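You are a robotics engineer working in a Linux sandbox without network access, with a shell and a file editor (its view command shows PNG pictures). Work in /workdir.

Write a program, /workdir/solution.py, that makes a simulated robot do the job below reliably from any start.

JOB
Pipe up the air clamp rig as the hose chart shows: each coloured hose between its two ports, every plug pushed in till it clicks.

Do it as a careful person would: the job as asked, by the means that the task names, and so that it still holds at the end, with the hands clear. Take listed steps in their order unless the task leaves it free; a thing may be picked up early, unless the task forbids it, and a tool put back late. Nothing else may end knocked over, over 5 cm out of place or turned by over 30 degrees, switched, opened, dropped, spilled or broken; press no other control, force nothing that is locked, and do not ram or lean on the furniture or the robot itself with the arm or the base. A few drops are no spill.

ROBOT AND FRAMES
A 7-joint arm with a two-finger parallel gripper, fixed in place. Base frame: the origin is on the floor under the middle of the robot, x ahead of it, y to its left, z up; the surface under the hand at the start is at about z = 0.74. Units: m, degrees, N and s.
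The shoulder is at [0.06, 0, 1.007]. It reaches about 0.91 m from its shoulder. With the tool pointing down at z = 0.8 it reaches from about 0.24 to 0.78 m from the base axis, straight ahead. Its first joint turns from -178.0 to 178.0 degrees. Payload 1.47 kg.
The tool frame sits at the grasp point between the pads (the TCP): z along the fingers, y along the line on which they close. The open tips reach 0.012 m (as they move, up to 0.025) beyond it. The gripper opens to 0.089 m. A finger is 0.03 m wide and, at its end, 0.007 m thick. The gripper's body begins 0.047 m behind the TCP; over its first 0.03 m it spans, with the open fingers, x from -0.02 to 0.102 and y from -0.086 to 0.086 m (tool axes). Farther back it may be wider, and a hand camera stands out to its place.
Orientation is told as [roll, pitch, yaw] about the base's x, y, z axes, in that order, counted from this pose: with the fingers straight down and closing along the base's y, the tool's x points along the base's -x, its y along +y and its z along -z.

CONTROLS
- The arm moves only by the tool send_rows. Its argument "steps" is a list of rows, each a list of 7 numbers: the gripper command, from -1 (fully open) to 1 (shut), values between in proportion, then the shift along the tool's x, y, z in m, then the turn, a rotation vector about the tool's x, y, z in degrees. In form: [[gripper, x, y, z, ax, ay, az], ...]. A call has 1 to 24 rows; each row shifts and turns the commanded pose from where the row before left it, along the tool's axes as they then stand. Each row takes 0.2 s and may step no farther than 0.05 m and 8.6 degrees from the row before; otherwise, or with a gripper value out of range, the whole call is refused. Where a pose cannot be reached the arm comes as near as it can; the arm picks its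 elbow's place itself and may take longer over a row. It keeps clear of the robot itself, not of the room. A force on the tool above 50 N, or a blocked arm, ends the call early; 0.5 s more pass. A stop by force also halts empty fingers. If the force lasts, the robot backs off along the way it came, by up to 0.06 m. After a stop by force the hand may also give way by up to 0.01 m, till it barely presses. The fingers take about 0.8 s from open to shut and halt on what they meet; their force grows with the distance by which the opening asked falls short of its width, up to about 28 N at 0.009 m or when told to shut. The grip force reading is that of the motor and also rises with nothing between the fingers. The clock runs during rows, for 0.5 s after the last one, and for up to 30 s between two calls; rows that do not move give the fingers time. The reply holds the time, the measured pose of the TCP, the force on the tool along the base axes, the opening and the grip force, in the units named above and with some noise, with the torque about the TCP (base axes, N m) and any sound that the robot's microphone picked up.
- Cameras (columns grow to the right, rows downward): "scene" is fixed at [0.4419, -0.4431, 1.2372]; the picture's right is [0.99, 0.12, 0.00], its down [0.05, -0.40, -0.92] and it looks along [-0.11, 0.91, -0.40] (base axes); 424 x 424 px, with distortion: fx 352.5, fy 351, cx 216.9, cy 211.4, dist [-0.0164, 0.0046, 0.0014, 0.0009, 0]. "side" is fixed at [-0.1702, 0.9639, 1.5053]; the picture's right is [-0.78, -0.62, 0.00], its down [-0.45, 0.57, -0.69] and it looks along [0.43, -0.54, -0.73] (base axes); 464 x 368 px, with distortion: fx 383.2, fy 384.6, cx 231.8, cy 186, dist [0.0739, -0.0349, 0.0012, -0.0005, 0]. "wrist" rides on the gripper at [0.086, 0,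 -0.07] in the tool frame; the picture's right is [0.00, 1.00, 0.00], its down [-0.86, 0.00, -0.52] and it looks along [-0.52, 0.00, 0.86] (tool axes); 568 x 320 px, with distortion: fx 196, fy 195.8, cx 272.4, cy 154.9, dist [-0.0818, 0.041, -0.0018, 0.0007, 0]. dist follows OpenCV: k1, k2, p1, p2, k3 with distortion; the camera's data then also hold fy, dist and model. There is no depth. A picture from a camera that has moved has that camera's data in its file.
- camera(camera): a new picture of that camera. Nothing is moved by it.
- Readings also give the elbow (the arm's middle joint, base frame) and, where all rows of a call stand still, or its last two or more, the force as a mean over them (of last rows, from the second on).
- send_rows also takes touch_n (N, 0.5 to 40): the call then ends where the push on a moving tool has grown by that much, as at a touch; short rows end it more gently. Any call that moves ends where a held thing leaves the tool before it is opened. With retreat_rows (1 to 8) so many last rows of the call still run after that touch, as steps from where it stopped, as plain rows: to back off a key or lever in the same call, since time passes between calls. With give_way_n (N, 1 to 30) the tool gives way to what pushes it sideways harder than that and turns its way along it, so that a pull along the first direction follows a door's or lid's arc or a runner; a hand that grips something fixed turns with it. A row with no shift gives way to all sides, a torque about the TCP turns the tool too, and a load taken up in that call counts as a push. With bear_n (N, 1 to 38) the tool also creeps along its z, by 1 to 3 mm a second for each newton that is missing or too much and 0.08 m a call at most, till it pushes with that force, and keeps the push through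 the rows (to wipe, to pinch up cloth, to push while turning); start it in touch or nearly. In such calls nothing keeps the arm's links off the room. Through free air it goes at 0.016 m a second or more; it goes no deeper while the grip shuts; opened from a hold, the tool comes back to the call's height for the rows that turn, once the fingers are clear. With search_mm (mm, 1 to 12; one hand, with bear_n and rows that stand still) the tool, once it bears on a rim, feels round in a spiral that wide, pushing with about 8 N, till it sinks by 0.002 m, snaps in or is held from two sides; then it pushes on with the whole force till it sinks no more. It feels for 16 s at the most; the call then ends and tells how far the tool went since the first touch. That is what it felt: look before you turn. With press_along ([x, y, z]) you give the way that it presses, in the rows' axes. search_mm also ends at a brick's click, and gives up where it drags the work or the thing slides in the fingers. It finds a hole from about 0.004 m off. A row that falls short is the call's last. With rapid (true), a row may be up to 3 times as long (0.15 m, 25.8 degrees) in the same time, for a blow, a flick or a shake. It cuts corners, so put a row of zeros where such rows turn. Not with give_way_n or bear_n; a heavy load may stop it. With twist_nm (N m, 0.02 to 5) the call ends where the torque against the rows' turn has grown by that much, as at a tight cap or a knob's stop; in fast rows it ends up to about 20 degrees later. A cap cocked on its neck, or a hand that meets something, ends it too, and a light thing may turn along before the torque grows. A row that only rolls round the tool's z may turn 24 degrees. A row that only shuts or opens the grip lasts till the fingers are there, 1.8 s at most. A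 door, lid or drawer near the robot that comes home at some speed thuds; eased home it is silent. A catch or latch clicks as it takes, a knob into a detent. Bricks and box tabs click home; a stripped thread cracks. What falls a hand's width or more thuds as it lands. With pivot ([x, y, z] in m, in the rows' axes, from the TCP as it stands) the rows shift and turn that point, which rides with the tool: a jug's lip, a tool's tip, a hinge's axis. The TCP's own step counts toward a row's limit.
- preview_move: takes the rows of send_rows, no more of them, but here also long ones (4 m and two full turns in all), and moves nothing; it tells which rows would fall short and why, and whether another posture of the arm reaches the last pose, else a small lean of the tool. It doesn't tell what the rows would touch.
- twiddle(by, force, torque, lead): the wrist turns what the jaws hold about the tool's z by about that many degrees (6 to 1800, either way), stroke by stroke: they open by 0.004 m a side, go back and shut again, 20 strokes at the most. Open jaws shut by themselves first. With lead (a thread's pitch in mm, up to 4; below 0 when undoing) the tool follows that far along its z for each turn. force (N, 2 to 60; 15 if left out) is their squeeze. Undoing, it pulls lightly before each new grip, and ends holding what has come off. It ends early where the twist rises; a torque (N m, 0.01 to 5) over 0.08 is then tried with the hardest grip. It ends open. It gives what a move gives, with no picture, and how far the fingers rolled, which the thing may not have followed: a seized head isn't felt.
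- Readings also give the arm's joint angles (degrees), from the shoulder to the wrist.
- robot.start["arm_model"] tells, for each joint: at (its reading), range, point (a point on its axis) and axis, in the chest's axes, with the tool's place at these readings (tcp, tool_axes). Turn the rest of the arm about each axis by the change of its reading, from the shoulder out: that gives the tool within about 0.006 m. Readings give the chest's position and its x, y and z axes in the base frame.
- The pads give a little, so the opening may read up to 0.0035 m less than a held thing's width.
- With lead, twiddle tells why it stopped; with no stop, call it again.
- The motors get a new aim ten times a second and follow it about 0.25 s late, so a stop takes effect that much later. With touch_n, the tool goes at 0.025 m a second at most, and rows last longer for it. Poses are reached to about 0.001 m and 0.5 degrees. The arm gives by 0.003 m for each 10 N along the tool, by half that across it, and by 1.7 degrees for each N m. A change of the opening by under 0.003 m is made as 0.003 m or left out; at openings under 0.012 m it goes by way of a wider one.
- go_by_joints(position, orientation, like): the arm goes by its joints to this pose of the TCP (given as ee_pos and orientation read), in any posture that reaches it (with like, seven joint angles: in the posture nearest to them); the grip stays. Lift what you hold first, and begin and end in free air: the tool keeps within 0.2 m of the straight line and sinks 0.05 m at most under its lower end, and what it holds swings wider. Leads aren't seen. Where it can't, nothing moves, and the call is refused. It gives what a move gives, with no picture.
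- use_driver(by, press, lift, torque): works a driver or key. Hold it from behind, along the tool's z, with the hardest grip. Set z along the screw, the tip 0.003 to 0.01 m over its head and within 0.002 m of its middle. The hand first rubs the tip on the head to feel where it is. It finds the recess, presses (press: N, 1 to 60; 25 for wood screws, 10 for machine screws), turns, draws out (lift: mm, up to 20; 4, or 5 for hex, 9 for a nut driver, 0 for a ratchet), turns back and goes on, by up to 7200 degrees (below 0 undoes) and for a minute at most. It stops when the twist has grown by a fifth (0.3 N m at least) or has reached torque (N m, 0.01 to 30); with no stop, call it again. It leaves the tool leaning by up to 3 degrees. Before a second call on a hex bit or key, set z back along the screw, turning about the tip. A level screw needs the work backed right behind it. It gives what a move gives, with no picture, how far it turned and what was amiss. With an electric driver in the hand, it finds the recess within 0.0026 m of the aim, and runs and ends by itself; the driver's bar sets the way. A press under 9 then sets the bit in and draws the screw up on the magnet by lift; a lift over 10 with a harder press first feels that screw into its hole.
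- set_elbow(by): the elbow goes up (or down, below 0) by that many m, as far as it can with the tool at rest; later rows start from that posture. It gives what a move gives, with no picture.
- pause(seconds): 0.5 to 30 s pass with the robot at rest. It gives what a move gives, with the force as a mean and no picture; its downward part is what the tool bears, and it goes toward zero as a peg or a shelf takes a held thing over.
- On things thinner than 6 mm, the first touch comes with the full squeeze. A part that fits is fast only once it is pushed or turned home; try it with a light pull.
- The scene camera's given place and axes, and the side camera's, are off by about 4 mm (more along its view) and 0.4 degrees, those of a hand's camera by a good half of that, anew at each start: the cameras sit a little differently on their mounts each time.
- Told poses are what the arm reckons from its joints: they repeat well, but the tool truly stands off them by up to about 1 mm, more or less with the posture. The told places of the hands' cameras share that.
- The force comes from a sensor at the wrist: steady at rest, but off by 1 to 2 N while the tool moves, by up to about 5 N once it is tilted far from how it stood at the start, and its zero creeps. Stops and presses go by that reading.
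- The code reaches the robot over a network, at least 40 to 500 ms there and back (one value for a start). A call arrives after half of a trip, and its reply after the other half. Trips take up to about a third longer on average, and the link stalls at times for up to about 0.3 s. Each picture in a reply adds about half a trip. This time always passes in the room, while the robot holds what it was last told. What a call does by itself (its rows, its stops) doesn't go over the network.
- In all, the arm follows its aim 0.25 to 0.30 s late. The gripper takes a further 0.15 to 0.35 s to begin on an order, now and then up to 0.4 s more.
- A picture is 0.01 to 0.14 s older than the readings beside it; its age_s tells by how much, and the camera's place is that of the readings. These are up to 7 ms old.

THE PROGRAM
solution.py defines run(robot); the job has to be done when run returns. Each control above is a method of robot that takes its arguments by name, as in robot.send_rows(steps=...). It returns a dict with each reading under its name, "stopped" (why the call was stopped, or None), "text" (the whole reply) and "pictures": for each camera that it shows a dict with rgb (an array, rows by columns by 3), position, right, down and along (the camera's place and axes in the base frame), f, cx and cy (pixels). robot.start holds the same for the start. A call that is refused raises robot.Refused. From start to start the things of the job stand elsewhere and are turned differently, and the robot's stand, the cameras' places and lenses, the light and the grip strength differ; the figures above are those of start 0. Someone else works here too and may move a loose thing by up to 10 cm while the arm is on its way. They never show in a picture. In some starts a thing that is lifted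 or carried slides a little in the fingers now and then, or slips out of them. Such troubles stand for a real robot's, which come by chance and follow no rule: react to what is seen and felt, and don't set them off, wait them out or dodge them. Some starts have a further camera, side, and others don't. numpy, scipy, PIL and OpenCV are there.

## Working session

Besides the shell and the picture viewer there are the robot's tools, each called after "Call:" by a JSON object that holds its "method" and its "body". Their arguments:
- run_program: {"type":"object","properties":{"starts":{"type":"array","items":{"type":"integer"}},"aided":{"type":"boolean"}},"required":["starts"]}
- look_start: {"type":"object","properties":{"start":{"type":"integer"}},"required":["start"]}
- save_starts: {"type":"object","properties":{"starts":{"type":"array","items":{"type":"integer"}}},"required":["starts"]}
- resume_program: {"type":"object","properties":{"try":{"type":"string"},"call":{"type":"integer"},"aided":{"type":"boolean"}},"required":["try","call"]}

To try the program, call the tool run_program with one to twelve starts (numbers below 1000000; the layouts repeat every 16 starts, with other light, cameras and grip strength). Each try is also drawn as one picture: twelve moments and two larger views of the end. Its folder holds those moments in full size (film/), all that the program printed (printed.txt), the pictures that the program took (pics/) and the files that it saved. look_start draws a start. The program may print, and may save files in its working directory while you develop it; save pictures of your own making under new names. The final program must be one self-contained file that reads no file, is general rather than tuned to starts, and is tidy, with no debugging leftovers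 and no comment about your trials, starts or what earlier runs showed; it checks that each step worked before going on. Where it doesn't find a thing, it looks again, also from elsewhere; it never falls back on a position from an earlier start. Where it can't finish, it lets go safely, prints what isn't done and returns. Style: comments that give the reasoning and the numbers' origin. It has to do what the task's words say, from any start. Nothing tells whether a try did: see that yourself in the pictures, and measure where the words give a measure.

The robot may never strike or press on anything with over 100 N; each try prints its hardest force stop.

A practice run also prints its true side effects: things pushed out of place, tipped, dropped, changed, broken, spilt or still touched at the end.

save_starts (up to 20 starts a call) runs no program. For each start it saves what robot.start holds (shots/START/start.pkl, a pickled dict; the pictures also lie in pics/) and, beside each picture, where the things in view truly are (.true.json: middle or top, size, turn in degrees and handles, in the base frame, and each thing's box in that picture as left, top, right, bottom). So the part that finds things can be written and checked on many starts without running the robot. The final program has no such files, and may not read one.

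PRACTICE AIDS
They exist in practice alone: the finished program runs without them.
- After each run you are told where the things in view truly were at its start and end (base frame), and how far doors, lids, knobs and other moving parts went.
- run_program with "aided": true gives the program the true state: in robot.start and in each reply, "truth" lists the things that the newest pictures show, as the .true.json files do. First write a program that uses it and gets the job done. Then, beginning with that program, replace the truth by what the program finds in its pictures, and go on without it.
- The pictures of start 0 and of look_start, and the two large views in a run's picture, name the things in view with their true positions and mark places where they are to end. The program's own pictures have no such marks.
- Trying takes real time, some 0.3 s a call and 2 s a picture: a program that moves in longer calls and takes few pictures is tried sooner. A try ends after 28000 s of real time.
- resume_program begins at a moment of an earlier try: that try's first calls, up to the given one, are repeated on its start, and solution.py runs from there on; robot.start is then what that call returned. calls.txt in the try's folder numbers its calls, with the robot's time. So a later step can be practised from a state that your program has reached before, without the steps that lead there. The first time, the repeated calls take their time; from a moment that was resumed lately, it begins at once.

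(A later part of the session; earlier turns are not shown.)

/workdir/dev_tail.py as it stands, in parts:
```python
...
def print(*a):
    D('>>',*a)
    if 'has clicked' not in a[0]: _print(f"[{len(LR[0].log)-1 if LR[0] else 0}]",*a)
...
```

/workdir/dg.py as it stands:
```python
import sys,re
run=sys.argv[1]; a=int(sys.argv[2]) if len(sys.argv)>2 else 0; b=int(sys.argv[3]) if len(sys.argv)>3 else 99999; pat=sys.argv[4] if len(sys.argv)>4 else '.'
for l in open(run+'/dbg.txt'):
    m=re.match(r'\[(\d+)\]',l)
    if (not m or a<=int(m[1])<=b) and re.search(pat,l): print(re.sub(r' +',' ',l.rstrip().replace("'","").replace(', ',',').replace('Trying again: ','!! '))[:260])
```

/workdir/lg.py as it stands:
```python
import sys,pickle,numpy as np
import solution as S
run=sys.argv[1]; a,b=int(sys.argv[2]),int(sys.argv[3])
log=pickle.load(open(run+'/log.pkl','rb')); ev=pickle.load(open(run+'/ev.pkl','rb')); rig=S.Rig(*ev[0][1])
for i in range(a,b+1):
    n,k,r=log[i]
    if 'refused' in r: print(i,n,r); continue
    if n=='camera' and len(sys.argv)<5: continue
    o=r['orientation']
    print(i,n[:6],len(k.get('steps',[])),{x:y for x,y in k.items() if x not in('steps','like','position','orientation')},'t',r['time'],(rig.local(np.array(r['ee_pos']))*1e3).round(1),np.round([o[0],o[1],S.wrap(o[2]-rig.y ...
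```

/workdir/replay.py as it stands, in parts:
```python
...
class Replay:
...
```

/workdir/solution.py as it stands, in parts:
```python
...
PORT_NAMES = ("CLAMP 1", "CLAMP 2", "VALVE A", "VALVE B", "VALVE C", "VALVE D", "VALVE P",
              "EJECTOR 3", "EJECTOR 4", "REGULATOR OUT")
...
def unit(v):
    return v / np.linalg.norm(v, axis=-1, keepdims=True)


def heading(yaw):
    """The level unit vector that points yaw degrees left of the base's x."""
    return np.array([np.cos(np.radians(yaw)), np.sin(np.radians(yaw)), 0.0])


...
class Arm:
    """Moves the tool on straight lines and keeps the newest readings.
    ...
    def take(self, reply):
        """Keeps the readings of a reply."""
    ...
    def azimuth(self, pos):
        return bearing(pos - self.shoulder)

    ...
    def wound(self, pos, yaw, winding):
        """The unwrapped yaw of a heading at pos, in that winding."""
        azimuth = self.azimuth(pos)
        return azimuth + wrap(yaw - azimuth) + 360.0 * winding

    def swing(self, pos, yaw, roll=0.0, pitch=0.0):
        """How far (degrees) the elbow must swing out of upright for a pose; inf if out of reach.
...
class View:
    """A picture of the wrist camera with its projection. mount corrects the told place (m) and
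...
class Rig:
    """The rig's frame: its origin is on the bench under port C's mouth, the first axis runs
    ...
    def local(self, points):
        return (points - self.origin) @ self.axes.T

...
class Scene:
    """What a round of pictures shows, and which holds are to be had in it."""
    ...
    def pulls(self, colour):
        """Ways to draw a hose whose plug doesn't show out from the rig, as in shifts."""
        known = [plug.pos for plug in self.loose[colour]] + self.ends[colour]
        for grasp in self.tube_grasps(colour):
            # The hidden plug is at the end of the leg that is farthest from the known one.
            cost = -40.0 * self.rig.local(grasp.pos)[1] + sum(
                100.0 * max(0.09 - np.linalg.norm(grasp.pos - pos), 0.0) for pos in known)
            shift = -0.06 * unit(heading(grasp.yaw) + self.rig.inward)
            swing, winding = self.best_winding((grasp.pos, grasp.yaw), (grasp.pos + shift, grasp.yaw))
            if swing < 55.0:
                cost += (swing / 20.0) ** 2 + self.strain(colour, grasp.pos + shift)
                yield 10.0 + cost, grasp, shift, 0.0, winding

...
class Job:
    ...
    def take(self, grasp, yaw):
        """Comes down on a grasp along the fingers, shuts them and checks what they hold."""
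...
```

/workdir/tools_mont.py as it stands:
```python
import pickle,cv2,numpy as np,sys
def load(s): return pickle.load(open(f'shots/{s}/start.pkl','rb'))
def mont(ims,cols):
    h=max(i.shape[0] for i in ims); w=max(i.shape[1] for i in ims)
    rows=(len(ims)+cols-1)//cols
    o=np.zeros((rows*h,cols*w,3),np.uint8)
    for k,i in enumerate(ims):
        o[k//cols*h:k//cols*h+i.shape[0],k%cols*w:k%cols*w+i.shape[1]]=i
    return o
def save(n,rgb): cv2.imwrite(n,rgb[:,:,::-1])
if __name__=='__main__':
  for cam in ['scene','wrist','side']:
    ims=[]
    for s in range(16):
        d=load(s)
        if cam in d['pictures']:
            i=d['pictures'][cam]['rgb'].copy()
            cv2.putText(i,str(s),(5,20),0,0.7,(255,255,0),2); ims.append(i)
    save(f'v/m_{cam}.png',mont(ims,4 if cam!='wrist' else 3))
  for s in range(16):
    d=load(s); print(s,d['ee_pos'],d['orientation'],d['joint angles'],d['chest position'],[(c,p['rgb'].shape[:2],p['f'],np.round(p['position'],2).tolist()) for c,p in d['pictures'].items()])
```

```bash
cd /workdir && sed -i "s/,r\['stopped'\] or ''/,'J',np.round(r['joint angles']).astype(int).tolist(),(r['stopped'] or '')[:50]/" lg.py; python lg.py runs/012_start1 375 381;  python lg.py runs/012_start1 573 579; python lg.py runs/012_start1 762 767;  python lg.py runs/012_start1 801 806; python - <<'E'
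import pickle
log=pickle.load(open('/workdir/runs/012_start1/log.pkl','rb'))
for i in (379,577,766): print(log[i][2]['text'][:400].replace('\n',' | '))
E
python dg.py runs/012_start1 1700 1900 'hold|poke|>>|PIPE|DRAW'
```

```text
375 send_r 2 {} t 520.5 [ -95.4 -234.    92.9] [-8.1 -0.2 45.5] F [ 0.3 -0.1 -0.4] gap 0.0268 0.0 J [172, -30, -98, 134, -51, 51, -162]  
376 send_r 3 {'touch_n': 5} t 524.0 [ -90. -227.   29.] [-8.1 -0.2 45.5] F [ 0.3 -0.1 -0.1] gap 0.0268 0.2 J [175, -59, -100, 131, -79, 67, -148]  
377 send_r 1 {} t 525.2 [ -89.9 -227.    28.3] [-8.1 -0.2 45.5] F [ 0.4 -0.2  0.5] gap 0.0156 27.5 J [175, -59, -100, 131, -79, 67, -148]  
378 send_r 3 {'touch_n': 5} t 527.9 [ -89.8 -227.3   73.1] [-7.9  0.1 45.5] F [ 0.3 -0.3 -0.7] gap 0.0156 27.6 J [172, -56, -93, 131, -72, 70, -152]  
379 send_r 10 {'touch_n': 5} t 529.2 [-104.3 -216.4   72.9] [-6.4  0.  41.7] F [ 0.7 -0.3 -0.7] gap 0.0156 28.0 J [175, -71, -89, 126, -79, 83, -146]  
380 send_r 2 {'touch_n': 5} t 530.8 [ -90.1 -228.2   73.3] [-8.1 -0.1 45.4] F [ 0.3 -0.1 -0.7] gap 0.0156 28.0 J [172, -70, -88, 130, -80, 82, -148]  
381 send_r 2 {'touch_n': 5} t 533.1 [ -90.8 -228.7   36.4] [-8.  -0.1 45.4] F [ 0.6 -0.6 -0.7] gap 0.0152 27.9 J [173, -72, -94, 131, -85, 80, -147]  
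573 send_r 2 {} t 799.5 [ -90.3 -229.9   92.9] [-7.9  0.4 51.2] F [ 0.2 -0.5 -0.1] gap 0.0268 0.1 J [170, -38, -95, 133, -58, 57, -164]  
574 send_r 3 {'touch_n': 5} t 803.0 [ -86.5 -221.7   28.5] [-8.1  0.  51.2] F [ 0.3 -0.6  0.4] gap 0.0268 0.1 J [176, -54, -103, 131, -77, 62, -156]  
575 send_r 1 {} t 804.3 [ -86.4 -221.6   28.5] [-8.2  0.  51.2] F [ 0.5 -0.4  0. ] gap 0.0152 28.2 J [176, -54, -103, 131, -77, 62, -156]  
576 send_r 3 {'touch_n': 5} t 806.9 [ -85.4 -222.1   72.3] [-8.2  0.  51.2] F [ 0.6 -0.4 -0.7] gap 0.0152 28.5 J [171, -52, -95, 131, -70, 65, -159]  
577 send_r 11 {'touch_n': 5} t 808.5 [-105.  -211.1   72.6] [-6.2  0.  46.8] F [ 0.4 -0.4 -0.6] gap 0.0152 27.9 J [175, -67, -91, 126, -77, 78, -152]  
578 send_r 2 {'touch_n': 5} t 810.2 [ -85.9 -224.1   72.6] [-7.8 -0.1 50.9] F [ 0.5 -0.1 -0.6] gap 0.0152 28.1 J [170, -66, -90, 131, -78, 78, -156]  
579 send_r 2 {'touch_n': 5} t 812.5 [ -85.8 -222.9   36.3] [-7.8 -0.1 50.9] F [ 0.4 -0.4 -0.5] gap 0.0152 27.7 J [172, -67, -96, 131, -83, 74, -154]  
762 send_r 2 {} t 1083.8 [ -51.2 -201.5   92.3] [-8.1 -0.1 34.6] F [ 0.4 -0.6 -0.9] gap 0.0272 0.0 J [168, -42, -97, 129, -60, 61, -153]  
763 send_r 3 {'touch_n': 5} t 1087.2 [ -43.7 -197.2   28.7] [-8.   0.  34.6] F [ 0.1 -0.6 -0.6] gap 0.0272 0.0 J [175, -47, -108, 129, -69, 56, -149]  
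764 send_r 1 {} t 1088.5 [ -43.6 -197.3   28.7] [-8.   0.  34.6] F [ 0.1 -0.6 -0.7] gap 0.0152 28.2 J [175, -47, -108, 129, -69, 56, -149]  
765 send_r 3 {'touch_n': 5} t 1091.2 [ -43.6 -197.3   74.3] [-8.   0.  34.6] F [ 0.4 -1.  -1.2] gap 0.0152 27.9 J [170, -44, -100, 129, -63, 60, -152]  
766 send_r 9 {'touch_n': 5} t 1093.6 [ -85.4 -182.2   74.8] [-4.1  0.2 28.6] F [ 0.5 -0.6 -1.1] gap 0.0152 27.5 J [175, -74, -90, 119, -78, 85, -140]  
767 send_r 3 {'touch_n': 5} t 1096.2 [ -45.  -197.7   74.1] [-7.8  0.1 34.5] F [ 0.3 -0.8 -1.1] gap 0.0152 28.0 J [168, -72, -88, 127, -81, 85, -145]  
801 send_r 2 {} t 1140.3 [ -51.5 -201.3   92.5] [-8.1  0.  36.1] F [ 0.1 -0.6 -0.8] gap 0.0268 0.0 J [168, -44, -96, 129, -62, 63, -153]  
802 send_r 3 {'touch_n': 5} t 1143.8 [ -45.  -195.3   28.7] [-8.1  0.  36. ] F [ 0.1 -0.5 -0.5] gap 0.0272 0.0 J [174, -49, -108, 128, -71, 58, -149]  
803 send_r 1 {} t 1145.3 [ -44.9 -195.4   28.7] [-8.1  0.  36. ] F [ 0.2 -0.6 -0.6] gap 0.0152 28.3 J [174, -49, -108, 128, -71, 58, -149]  
804 send_r 3 {'touch_n': 5} t 1147.9 [ -44.6 -195.    72.3] [-8.1  0.  36. ] F [ 0.3 -0.6 -1. ] gap 0.0152 27.9 J [170, -46, -100, 128, -65, 62, -153]  
805 send_r 9 {'touch_n': 5} t 1150.3 [ -82.2 -181.    72.6] [-5.1  0.3 30.4] F [ 0.1 -0.7 -1. ] gap 0.0152 28.0 J [176, -71, -91, 120, -78, 84, -141]  
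806 send_r 3 {'touch_n': 5} t 1152.7 [ -46.1 -196.5   72.7] [-7.8  0.3 36.1] F [-0.1 -0.8 -1. ] gap 0.0152 27.8 J [168, -70, -89, 127, -80, 83, -147]  
time: 529.2 | ee_pos: [0.2226, 0.4259, 0.8117] | orientation: [-6.4, 0.0, 86.7] | wrist_force: [0.3, -0.7, -0.7] | wrist_torque: [0.12, 0.02, 0.0] | finger_gap: 0.0156 | grip_force: 28.0 | joint angles: [175.4, -70.7, -89.4, 126.0, -79.3, 82.8, -145.8] | elbow: [0.3399, 0.0298, 1.104] | out of reach, approached as far as the arm can: row 1 (row 1: joint 1 at its end (1 is at the shoulder); short by 0.01 m and 2.0 d
time: 808.5 | ee_pos: [0.2259, 0.4301, 0.8114] | orientation: [-6.2, 0.0, 91.8] | wrist_force: [0.0, -0.5, -0.6] | wrist_torque: [0.09, -0.02, 0.02] | finger_gap: 0.0152 | grip_force: 27.9 | joint angles: [175.4, -66.6, -91.4, 125.6, -77.0, 78.3, -152.1] | elbow: [0.3329, 0.031, 1.122] | out of reach, approached as far as the arm can: row 1 (row 1: joint 1 at its end (1 is at the shoulder); short by 0.003 m and 1.0
time: 1093.6 | ee_pos: [0.2602, 0.4367, 0.8136] | orientation: [-4.1, 0.2, 73.6] | wrist_force: [-0.1, -0.8, -1.1] | wrist_torque: [0.12, -0.05, 0.04] | finger_gap: 0.0152 | grip_force: 27.5 | joint angles: [175.4, -73.7, -89.6, 119.3, -78.5, 85.2, -139.5] | elbow: [0.344, 0.0298, 1.0901] | out of reach, approached as far as the arm can: row 2 (row 2: joint 1 at its end (1 is at the shoulder); short by 0.025 m and 
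[1700] PIPE red [161,-203,8] y1 r-0 -> VALVE B [1.4,0.0,0.0]
[1713] >> !! the hose has caught on something.
[1739] PIPE red [27,-171,7] y8 r-2 -> CLAMP 1 [1.3,0.0,15.0]
[1758] hold True [-4.6 -0.3 18.4] rise 0.7 len 8.5 TRUE [-5.3 0.2 17.7] 0
[1769] poke tip [-35.1 -0.3 18. ] pitch 0.7 2.8@5 4.0@10 7.3@9 7.7@12 8.3@18 8.8@22 9.5@25 10.0@29 13.8@25 snap
[1769] >> The red hose has clicked into CLAMP 1.
[1795] PIPE red [-89,-182,8] y-68 r-0 -> VALVE B [0.0,0.0,0.0]
[1805] >> !! something is under the fingers.
[1828] PIPE red [-90,-182,8] y-70 r1 -> VALVE B [0.0,0.0,0.0]
[1847] hold True [-4.7 -0.1 20.6] rise 0.3 len 9.0 TRUE [-3.7 0.1 19.7] 0
[1856] poke tip [-35.2 -0.1 20.4] pitch 0.3 3.3@3 4.8@9 8.3@8 8.9@13 9.2@19 10.3@24 14.7@21 snap
[1856] >> The red hose has clicked into VALVE B.
[1859] >> Not finished: too many tries. Still to be plugged: .
```

```bash
cd /workdir && python lg.py runs/012_start1 362 376 | cut -c1-170; python - <<'E'
import pickle,numpy as np
import solution as S, replay
log=pickle.load(open('/workdir/runs/012_start1/log.pkl','rb'))
class R: start=log[0][2]
arm=S.Arm(R)
print(np.array(R.start['arm_model']['range']))
def act(r):
    arm.take(r); e=np.array(r['elbow'])-arm.shoulder
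    w=arm.pos-arm.hand*arm.axes[:,2]-arm.shoulder; l=S.unit(w); e=e-(e@l)*l; up=S.unit(S.UP-l[2]*l)
    return round(float(np.degrees(np.arctan2(np.cross(up,e)@l,up@e)))), round(arm.swing(arm.pos,arm.yaw,arm.roll,arm.pitch)), round(arm.yaw-arm.azimuth(arm.pos))
for i in range(362,380):
    if log[i][0]!='camera': print(i,act(log[i][2]),end='; ')
E
```

```text
363 send_r 5 {} t 504.1 [ 70.4 -48.9 150.9] [ 0.   0.  -7.2] F [-0.1 -0.2 -0.6] gap 0.024 0.1 J [45, 26, 1, 96, -1, 59, -171]  
365 send_r 5 {} t 505.9 [-80.5 -50.7 149.6] [0.1 0.1 0.2] F [ 0.2 -0.2 -0.4] gap 0.024 0.0 J [55, 30, 7, 89, -4, 61, -162]  
367 send_r 6 {} t 512.4 [ -67.8 -249.2  150. ] [ 0.  -0.1 13.4] F [ 0.4 -0.2 -0.7] gap 0.024 0.0 J [53, -5, 14, 136, 2, 48, -173]  
368 send_r 6 {} t 514.4 [-101.6 -268.9  107. ] [-8.   0.1 45.1] F [ 0.4 -0.2 -0.3] gap 0.024 0.0 J [156, -10, -81, 141, -26, 42, -176]  
370 send_r 4 {} t 516.1 [ -44.3 -211.3  107.5] [-7.9  0.1 45.1] F [ 0.1 -0.5 -0.5] gap 0.024 0.0 J [164, -22, -98, 134, -42, 48, -175]  
372 send_r 3 {} t 517.6 [ -87.3 -226.4   92.5] [-8.   0.1 45.1] F [ 0.4 -0.1 -0.3] gap 0.024 0.0 J [173, -29, -100, 133, -49, 50, -164]  
374 send_r 1 {} t 519.4 [ -87.2 -226.5   92.4] [-8.   0.1 45.1] F [ 0.4 -0.3 -0.4] gap 0.0268 0.0 J [173, -29, -100, 133, -49, 50, -164]  
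375 send_r 2 {} t 520.5 [ -95.4 -234.    92.9] [-8.1 -0.2 45.5] F [ 0.3 -0.1 -0.4] gap 0.0268 0.0 J [172, -30, -98, 134, -51, 51, -162]  
376 send_r 3 {'touch_n': 5} t 524.0 [ -90. -227.   29.] [-8.1 -0.2 45.5] F [ 0.3 -0.1 -0.1] gap 0.0268 0.2 J [175, -59, -100, 131, -79, 67, -148]  
[[-175.  175.]
 [-116.  118.]
 [-175.  175.]
 [  -3.  181.]
 [-175.  175.]
 [ -95.  178.]
 [-175.  175.]]
363 (1, 0, -8); 365 (4, 0, -15); 367 (-1, 0, -8); 368 (10, 13, 18); 370 (24, 28, 28); 372 (30, 18, 22); 374 (30, 18, 22); 375 (31, 16, 21); 376 (59, 10, 22); 377 (59, 10, 23); 378 (57, 16, 23); 379 (72, 14, 18); 
```

```bash
cd /workdir && python - <<'E'
import pickle,numpy as np
import solution as S, replay
log=pickle.load(open('/workdir/runs/012_start1/log.pkl','rb'))
class R: start=log[0][2]
arm=S.Arm(R); rig=S.Rig(0.4495,0.5053,0.74,45)
rels=range(-10,61,10)
print('rel',list(rels))
for r in (0.36,0.42,0.5,0.58,0.66,0.72):
    p=arm.shoulder*[1,1,0]+r*S.heading(60)+0.766*S.UP
    print(r,[np.round(arm.swing(p,60+x)).item() for x in rels],'roll-8',[np.round(arm.swing(p,60+x,-8)).item() for x in rels][3:], 'w-1',[np.round(arm.swing(p,60-360-x)).item() for x in rels][3:])
for k,m in enumerate(rig.ports):
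    p=m-0.012*rig.inward+0.019*S.UP
    print(S.PORT_NAMES[k],round(45-arm.azimuth(p)),[[np.round(arm.swing(p,arm.wound(p,45,w),ro)).item() for ro in (-25,-15,0,15,25)] for w in (0,-1)])
E
grep -n -B1 -A3 "preview_move" exp*.py | head -30; grep -h -A2 preview runs/00*/printed.txt | head -10 | cut -c1-500
```

```text
rel [-10, 0, 10, 20, 30, 40, 50, 60]
0.36 [0.0, 4.0, 11.0, 18.0, 29.0, 49.0, inf, inf] roll-8 [5.0, 12.0, 23.0, 53.0, inf] w-1 [18.0, 29.0, 49.0, inf, inf]
0.42 [0.0, 5.0, 12.0, 21.0, 34.0, 58.0, inf, inf] roll-8 [7.0, 16.0, 29.0, inf, inf] w-1 [21.0, 34.0, 58.0, inf, inf]
0.5 [0.0, 6.0, 15.0, 27.0, 44.0, inf, inf, inf] roll-8 [12.0, 24.0, 45.0, inf, inf] w-1 [27.0, 44.0, inf, inf, inf]
0.58 [0.0, 8.0, 20.0, 36.0, 66.0, inf, inf, inf] roll-8 [20.0, 38.0, inf, inf, inf] w-1 [36.0, 66.0, inf, inf, inf]
0.66 [0.0, 13.0, 31.0, 63.0, inf, inf, inf, inf] roll-8 [37.0, inf, inf, inf, inf] w-1 [63.0, inf, inf, inf, inf]
0.72 [inf, inf, inf, inf, inf, inf, inf, inf] roll-8 [inf, inf, inf, inf, inf] w-1 [inf, inf, inf, inf, inf]
CLAMP 1 -32 [[inf, inf, inf, 1.0, 1.0], [inf, inf, inf, inf, inf]]
CLAMP 2 -26 [[inf, inf, 0.0, 0.0, 12.0], [inf, inf, inf, 56.0, 17.0]]
VALVE A -16 [[1.0, 1.0, 0.0, 10.0, 26.0], [inf, 92.0, 46.0, 14.0, 1.0]]
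VALVE B -12 [[2.0, 2.0, 0.0, 16.0, 31.0], [86.0, 62.0, 32.0, 6.0, 2.0]]
VALVE C -8 [[2.0, 0.0, 1.0, 22.0, 37.0], [66.0, 48.0, 23.0, 0.0, 0.0]]
VALVE D -3 [[2.0, 1.0, 7.0, 29.0, 44.0], [55.0, 38.0, 15.0, 0.0, 1.0]]
VALVE P 2 [[1.0, 0.0, 13.0, 36.0, 52.0], [46.0, 31.0, 9.0, 1.0, 1.0]]
EJECTOR 3 9 [[1.0, 1.0, 25.0, 52.0, 71.0], [35.0, 20.0, 0.0, 0.0, 1.0]]
EJECTOR 4 15 [[1.0, 10.0, 40.0, 76.0, inf], [28.0, 13.0, 0.0, 0.0, 1.0]]
REGULATOR OUT 24 [[14.0, 45.0, inf, inf, inf], [14.0, 0.0, 0.0, 1.0, inf]]
```

```bash
cd /workdir && cat > sc.py <<'E'
import sys,pickle,numpy as np,cv2,functools
import solution as S, replay
from tools_mont import *
COL={'blue':(40,90,255),'red':(255,40,40),'yellow':(255,220,0),'green':(0,200,60),'black':(0,0,0)}
@functools.cache
def load_run(run):
    ev=pickle.load(open(run+'/ev.pkl','rb')); cal=[e for e in ev if e[0]=='calib'][-1]
    R=replay.Replay(run); return ev,S.Rig(*cal[1]),cal[2],R
def job_at(run,call):
    ev,rig,mount,R=load_run(run)
    e=[e for e in ev if e[0]=='survey' and e[1]<=call][-1]
    job=S.Job(R); job.rig=rig; job.mount=mount; arm=job.arm; vs=[]
    for i,(n,k,r) in enumerate(R.log[1:e[1]+1],1):
        if 'ee_pos' in r: arm.take(r)
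        if 'wrist' in r.get('pictures',{}) and i>e[1]-80: vs.append(S.View(r['pictures']['wrist'],arm,mount))
    job.filled=dict(e[3]); job.clicked=set(e[3]); job.chart=dict(enumerate("red blue blue red yellow green black green yellow black".split()))
    return job,S.Scene(vs[-e[2]:],rig,arm,job.filled)
def surveys(run): return [e[1] for e in load_run(run)[0] if e[0]=='survey']
def draw(scene,sc=0.8):
    rig=scene.rig; im=np.full((int(620*sc),int(1080*sc),3),225,np.uint8)
    px=lambda u,n:(int((u*1e3+520)*sc),int((80-n*1e3)*sc)); pz=lambda u,z:(int((u*1e3+520)*sc),int((615-z*1e3)*sc))
    for b in S.RIG_BOXES: cv2.rectangle(im,px(b[0],b[2]),px(b[1],b[3]),(150,150,150),-1)
    for c,cl in scene.clouds.items():
        l=rig.local(cl)
        for u,n,z in l[np.argsort(l[:,2])]:
            f=min(z/0.12,1)*0.7; cv2.circle(im,px(u,n),1,tuple(int(x*(1-f)+255*f) for x in COL[c]) if z<0.06 else (255,0,255),-1); cv2.circle(im,pz(u,z),1,COL[c],-1)
    for c,ps in scene.loose.items():
        for p in ps: cv2.arrowedLine(im,px(*rig.local(p.pos)[:2]),px(*rig.local(p.pos+0.03*p.axis)[:2]),(120,0,120),2)
    return im
if __name__=='__main__':
    ims=[]
    for a in sys.argv[1:]:
        run,call=a.split(':'); job,scene=job_at('runs/'+run,int(call)); i=draw(scene); cv2.putText(i,a,(5,15),0,0.5,(0,0,0),1); ims.append(i)
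    save('v/a.png',mont(ims,2))
E
python sc.py 012_start4:378 012_start4:494 012_start4:752 012_start4:824 012_start1:603 012_start1:1700
```

```text
(no output)
```

View /workdir/v/a.png

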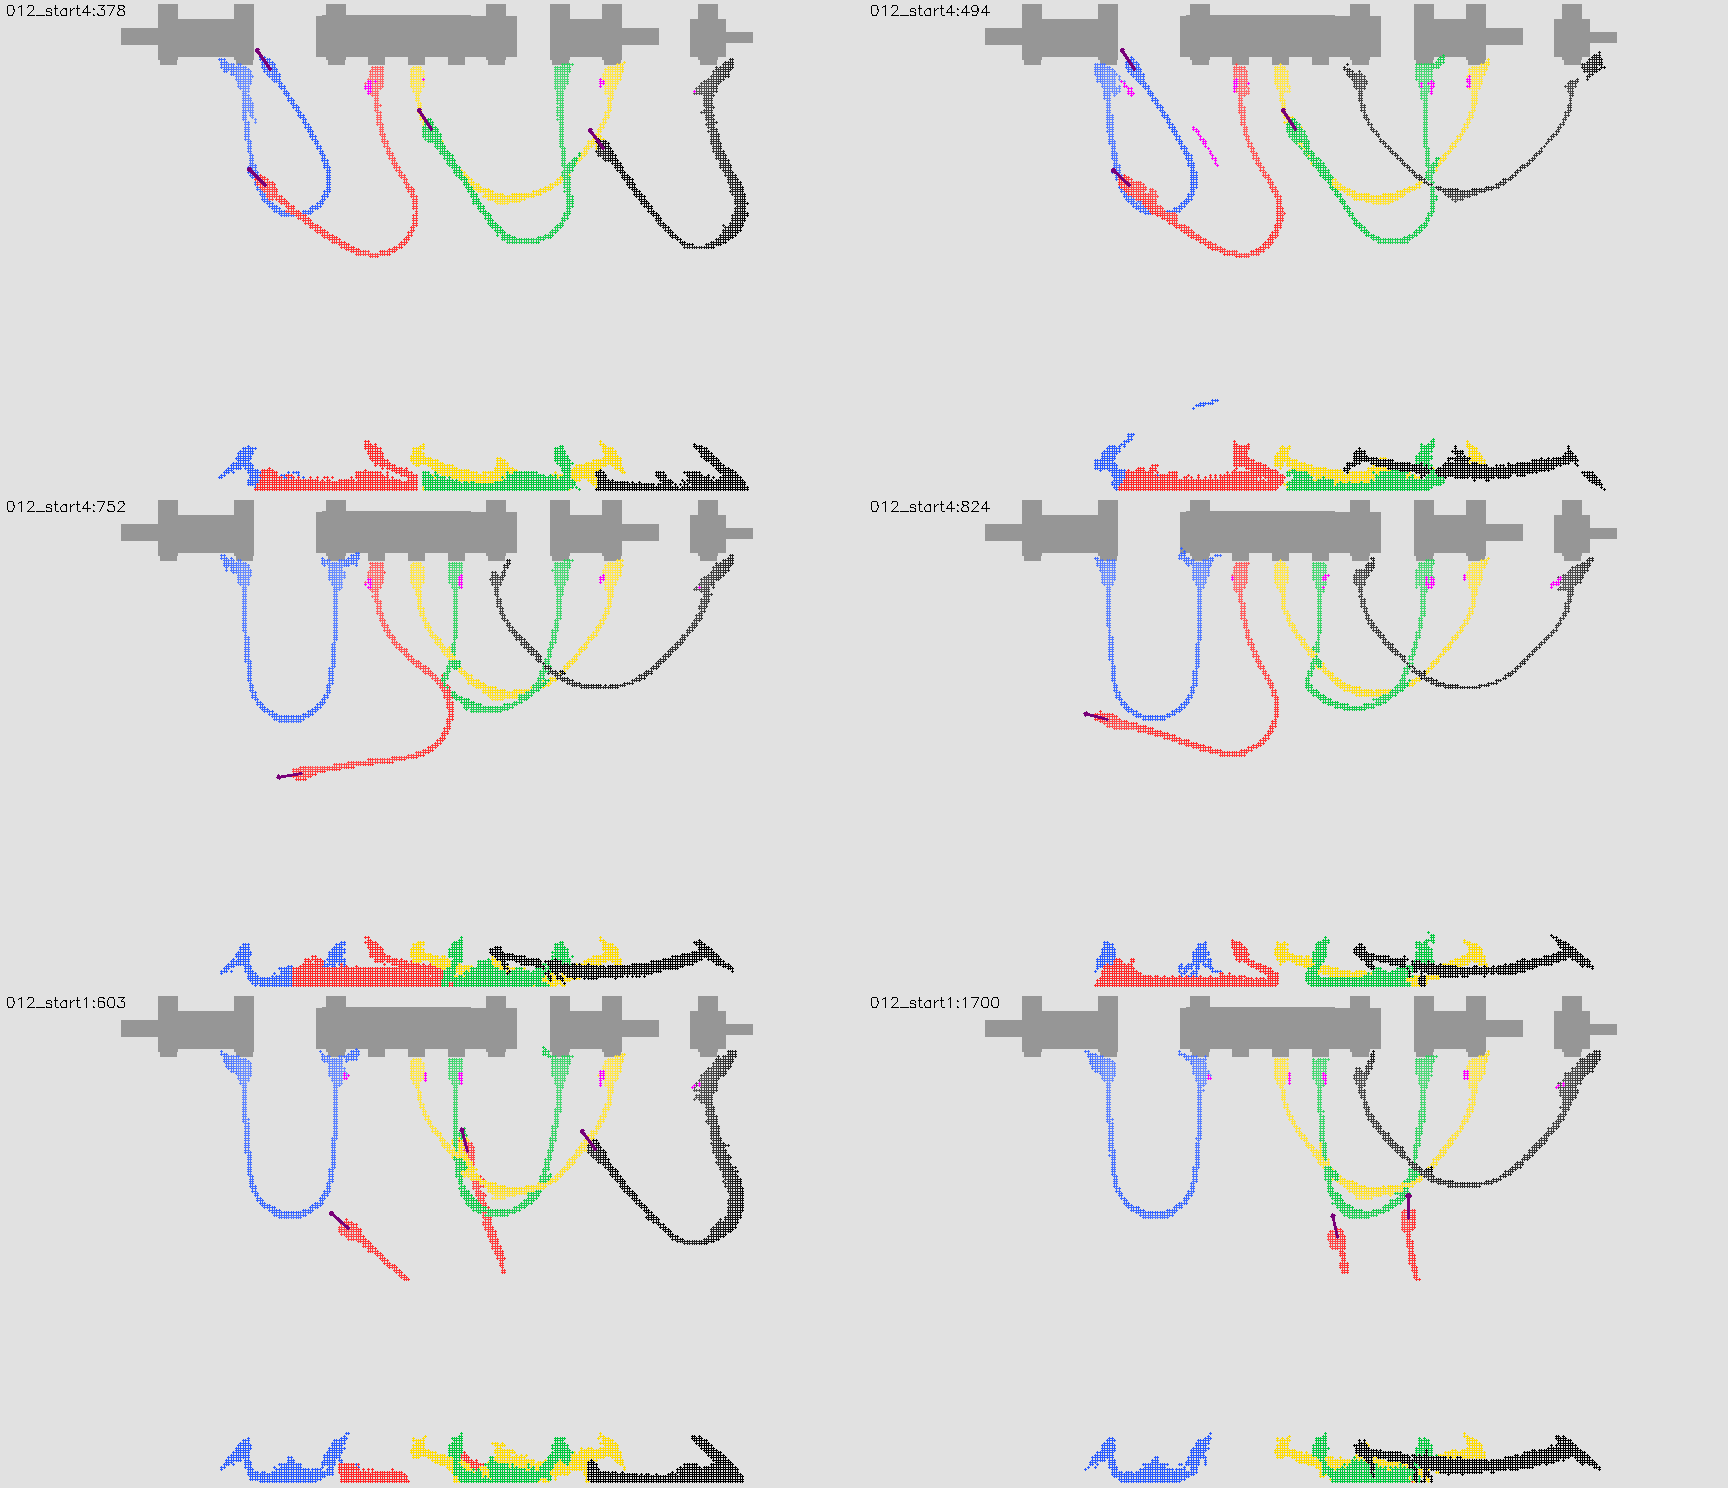

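```bash
cd /workdir && cat > lay.py <<'E'
import json,glob,numpy as np,cv2
import solution as S
from sc import COL
from tools_mont import *
rig=S.Rig(0.4495,0.5053,0.74,45); ims=[]; sc=0.42
chart="red blue blue red yellow green black green yellow black".split()
for s in range(16):
    things={}
    for f in glob.glob(f'/workdir/shots/{s}/**/*.true.json',recursive=True):
        t=json.load(open(f)); t=t['things'] if isinstance(t,dict) else t
        for x in t: things[(x['name'],tuple(x['centre']))]=x
    im=np.full((int(450*sc),int(1000*sc),3),225,np.uint8); px=lambda p:(int((p[0]*1e3+480)*sc),int((80-p[1]*1e3)*sc))
    for b in S.RIG_BOXES: cv2.rectangle(im,px((b[0],b[2])),px((b[1],b[3])),(150,150,150),-1)
    for k,u in enumerate(S.PORT_ALONG): cv2.circle(im,px((u,0.02)),3,COL[chart[k]],-1)
    cv2.line(im,px((-1,-.31)),px((1,-.31)),(100,100,100))
    for c in S.COLOURS:
        ps=[x for x in things.values() if x['name']==c+' hose plug']
        for x in ps:
            p=np.array(x['centre']); a=S.heading(x['yaw']+90)
            cv2.line(im,px(rig.local(p-0.02*a)),px(rig.local(p+0.02*a)),COL[c],4); cv2.line(im,px(rig.local(p-0.15*a)),px(rig.local(p)),COL[c],1)
        if len(ps)==2:
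            m=sum(np.array(x['centre']) for x in ps)/2-0.15*a; r=S.heading(x['yaw'])
            cv2.polylines(im,[np.array([px(rig.local(m+0.046*(np.cos(t)*r-np.sin(t)*a))) for t in np.linspace(0,np.pi,12)])],False,COL[c])
    cv2.putText(im,str(s),(5,15),0,0.5,(0,0,0),1); ims.append(im)
save('v/a.png',mont(ims,4))
E
python lay.py
```

```text
(no output)
```

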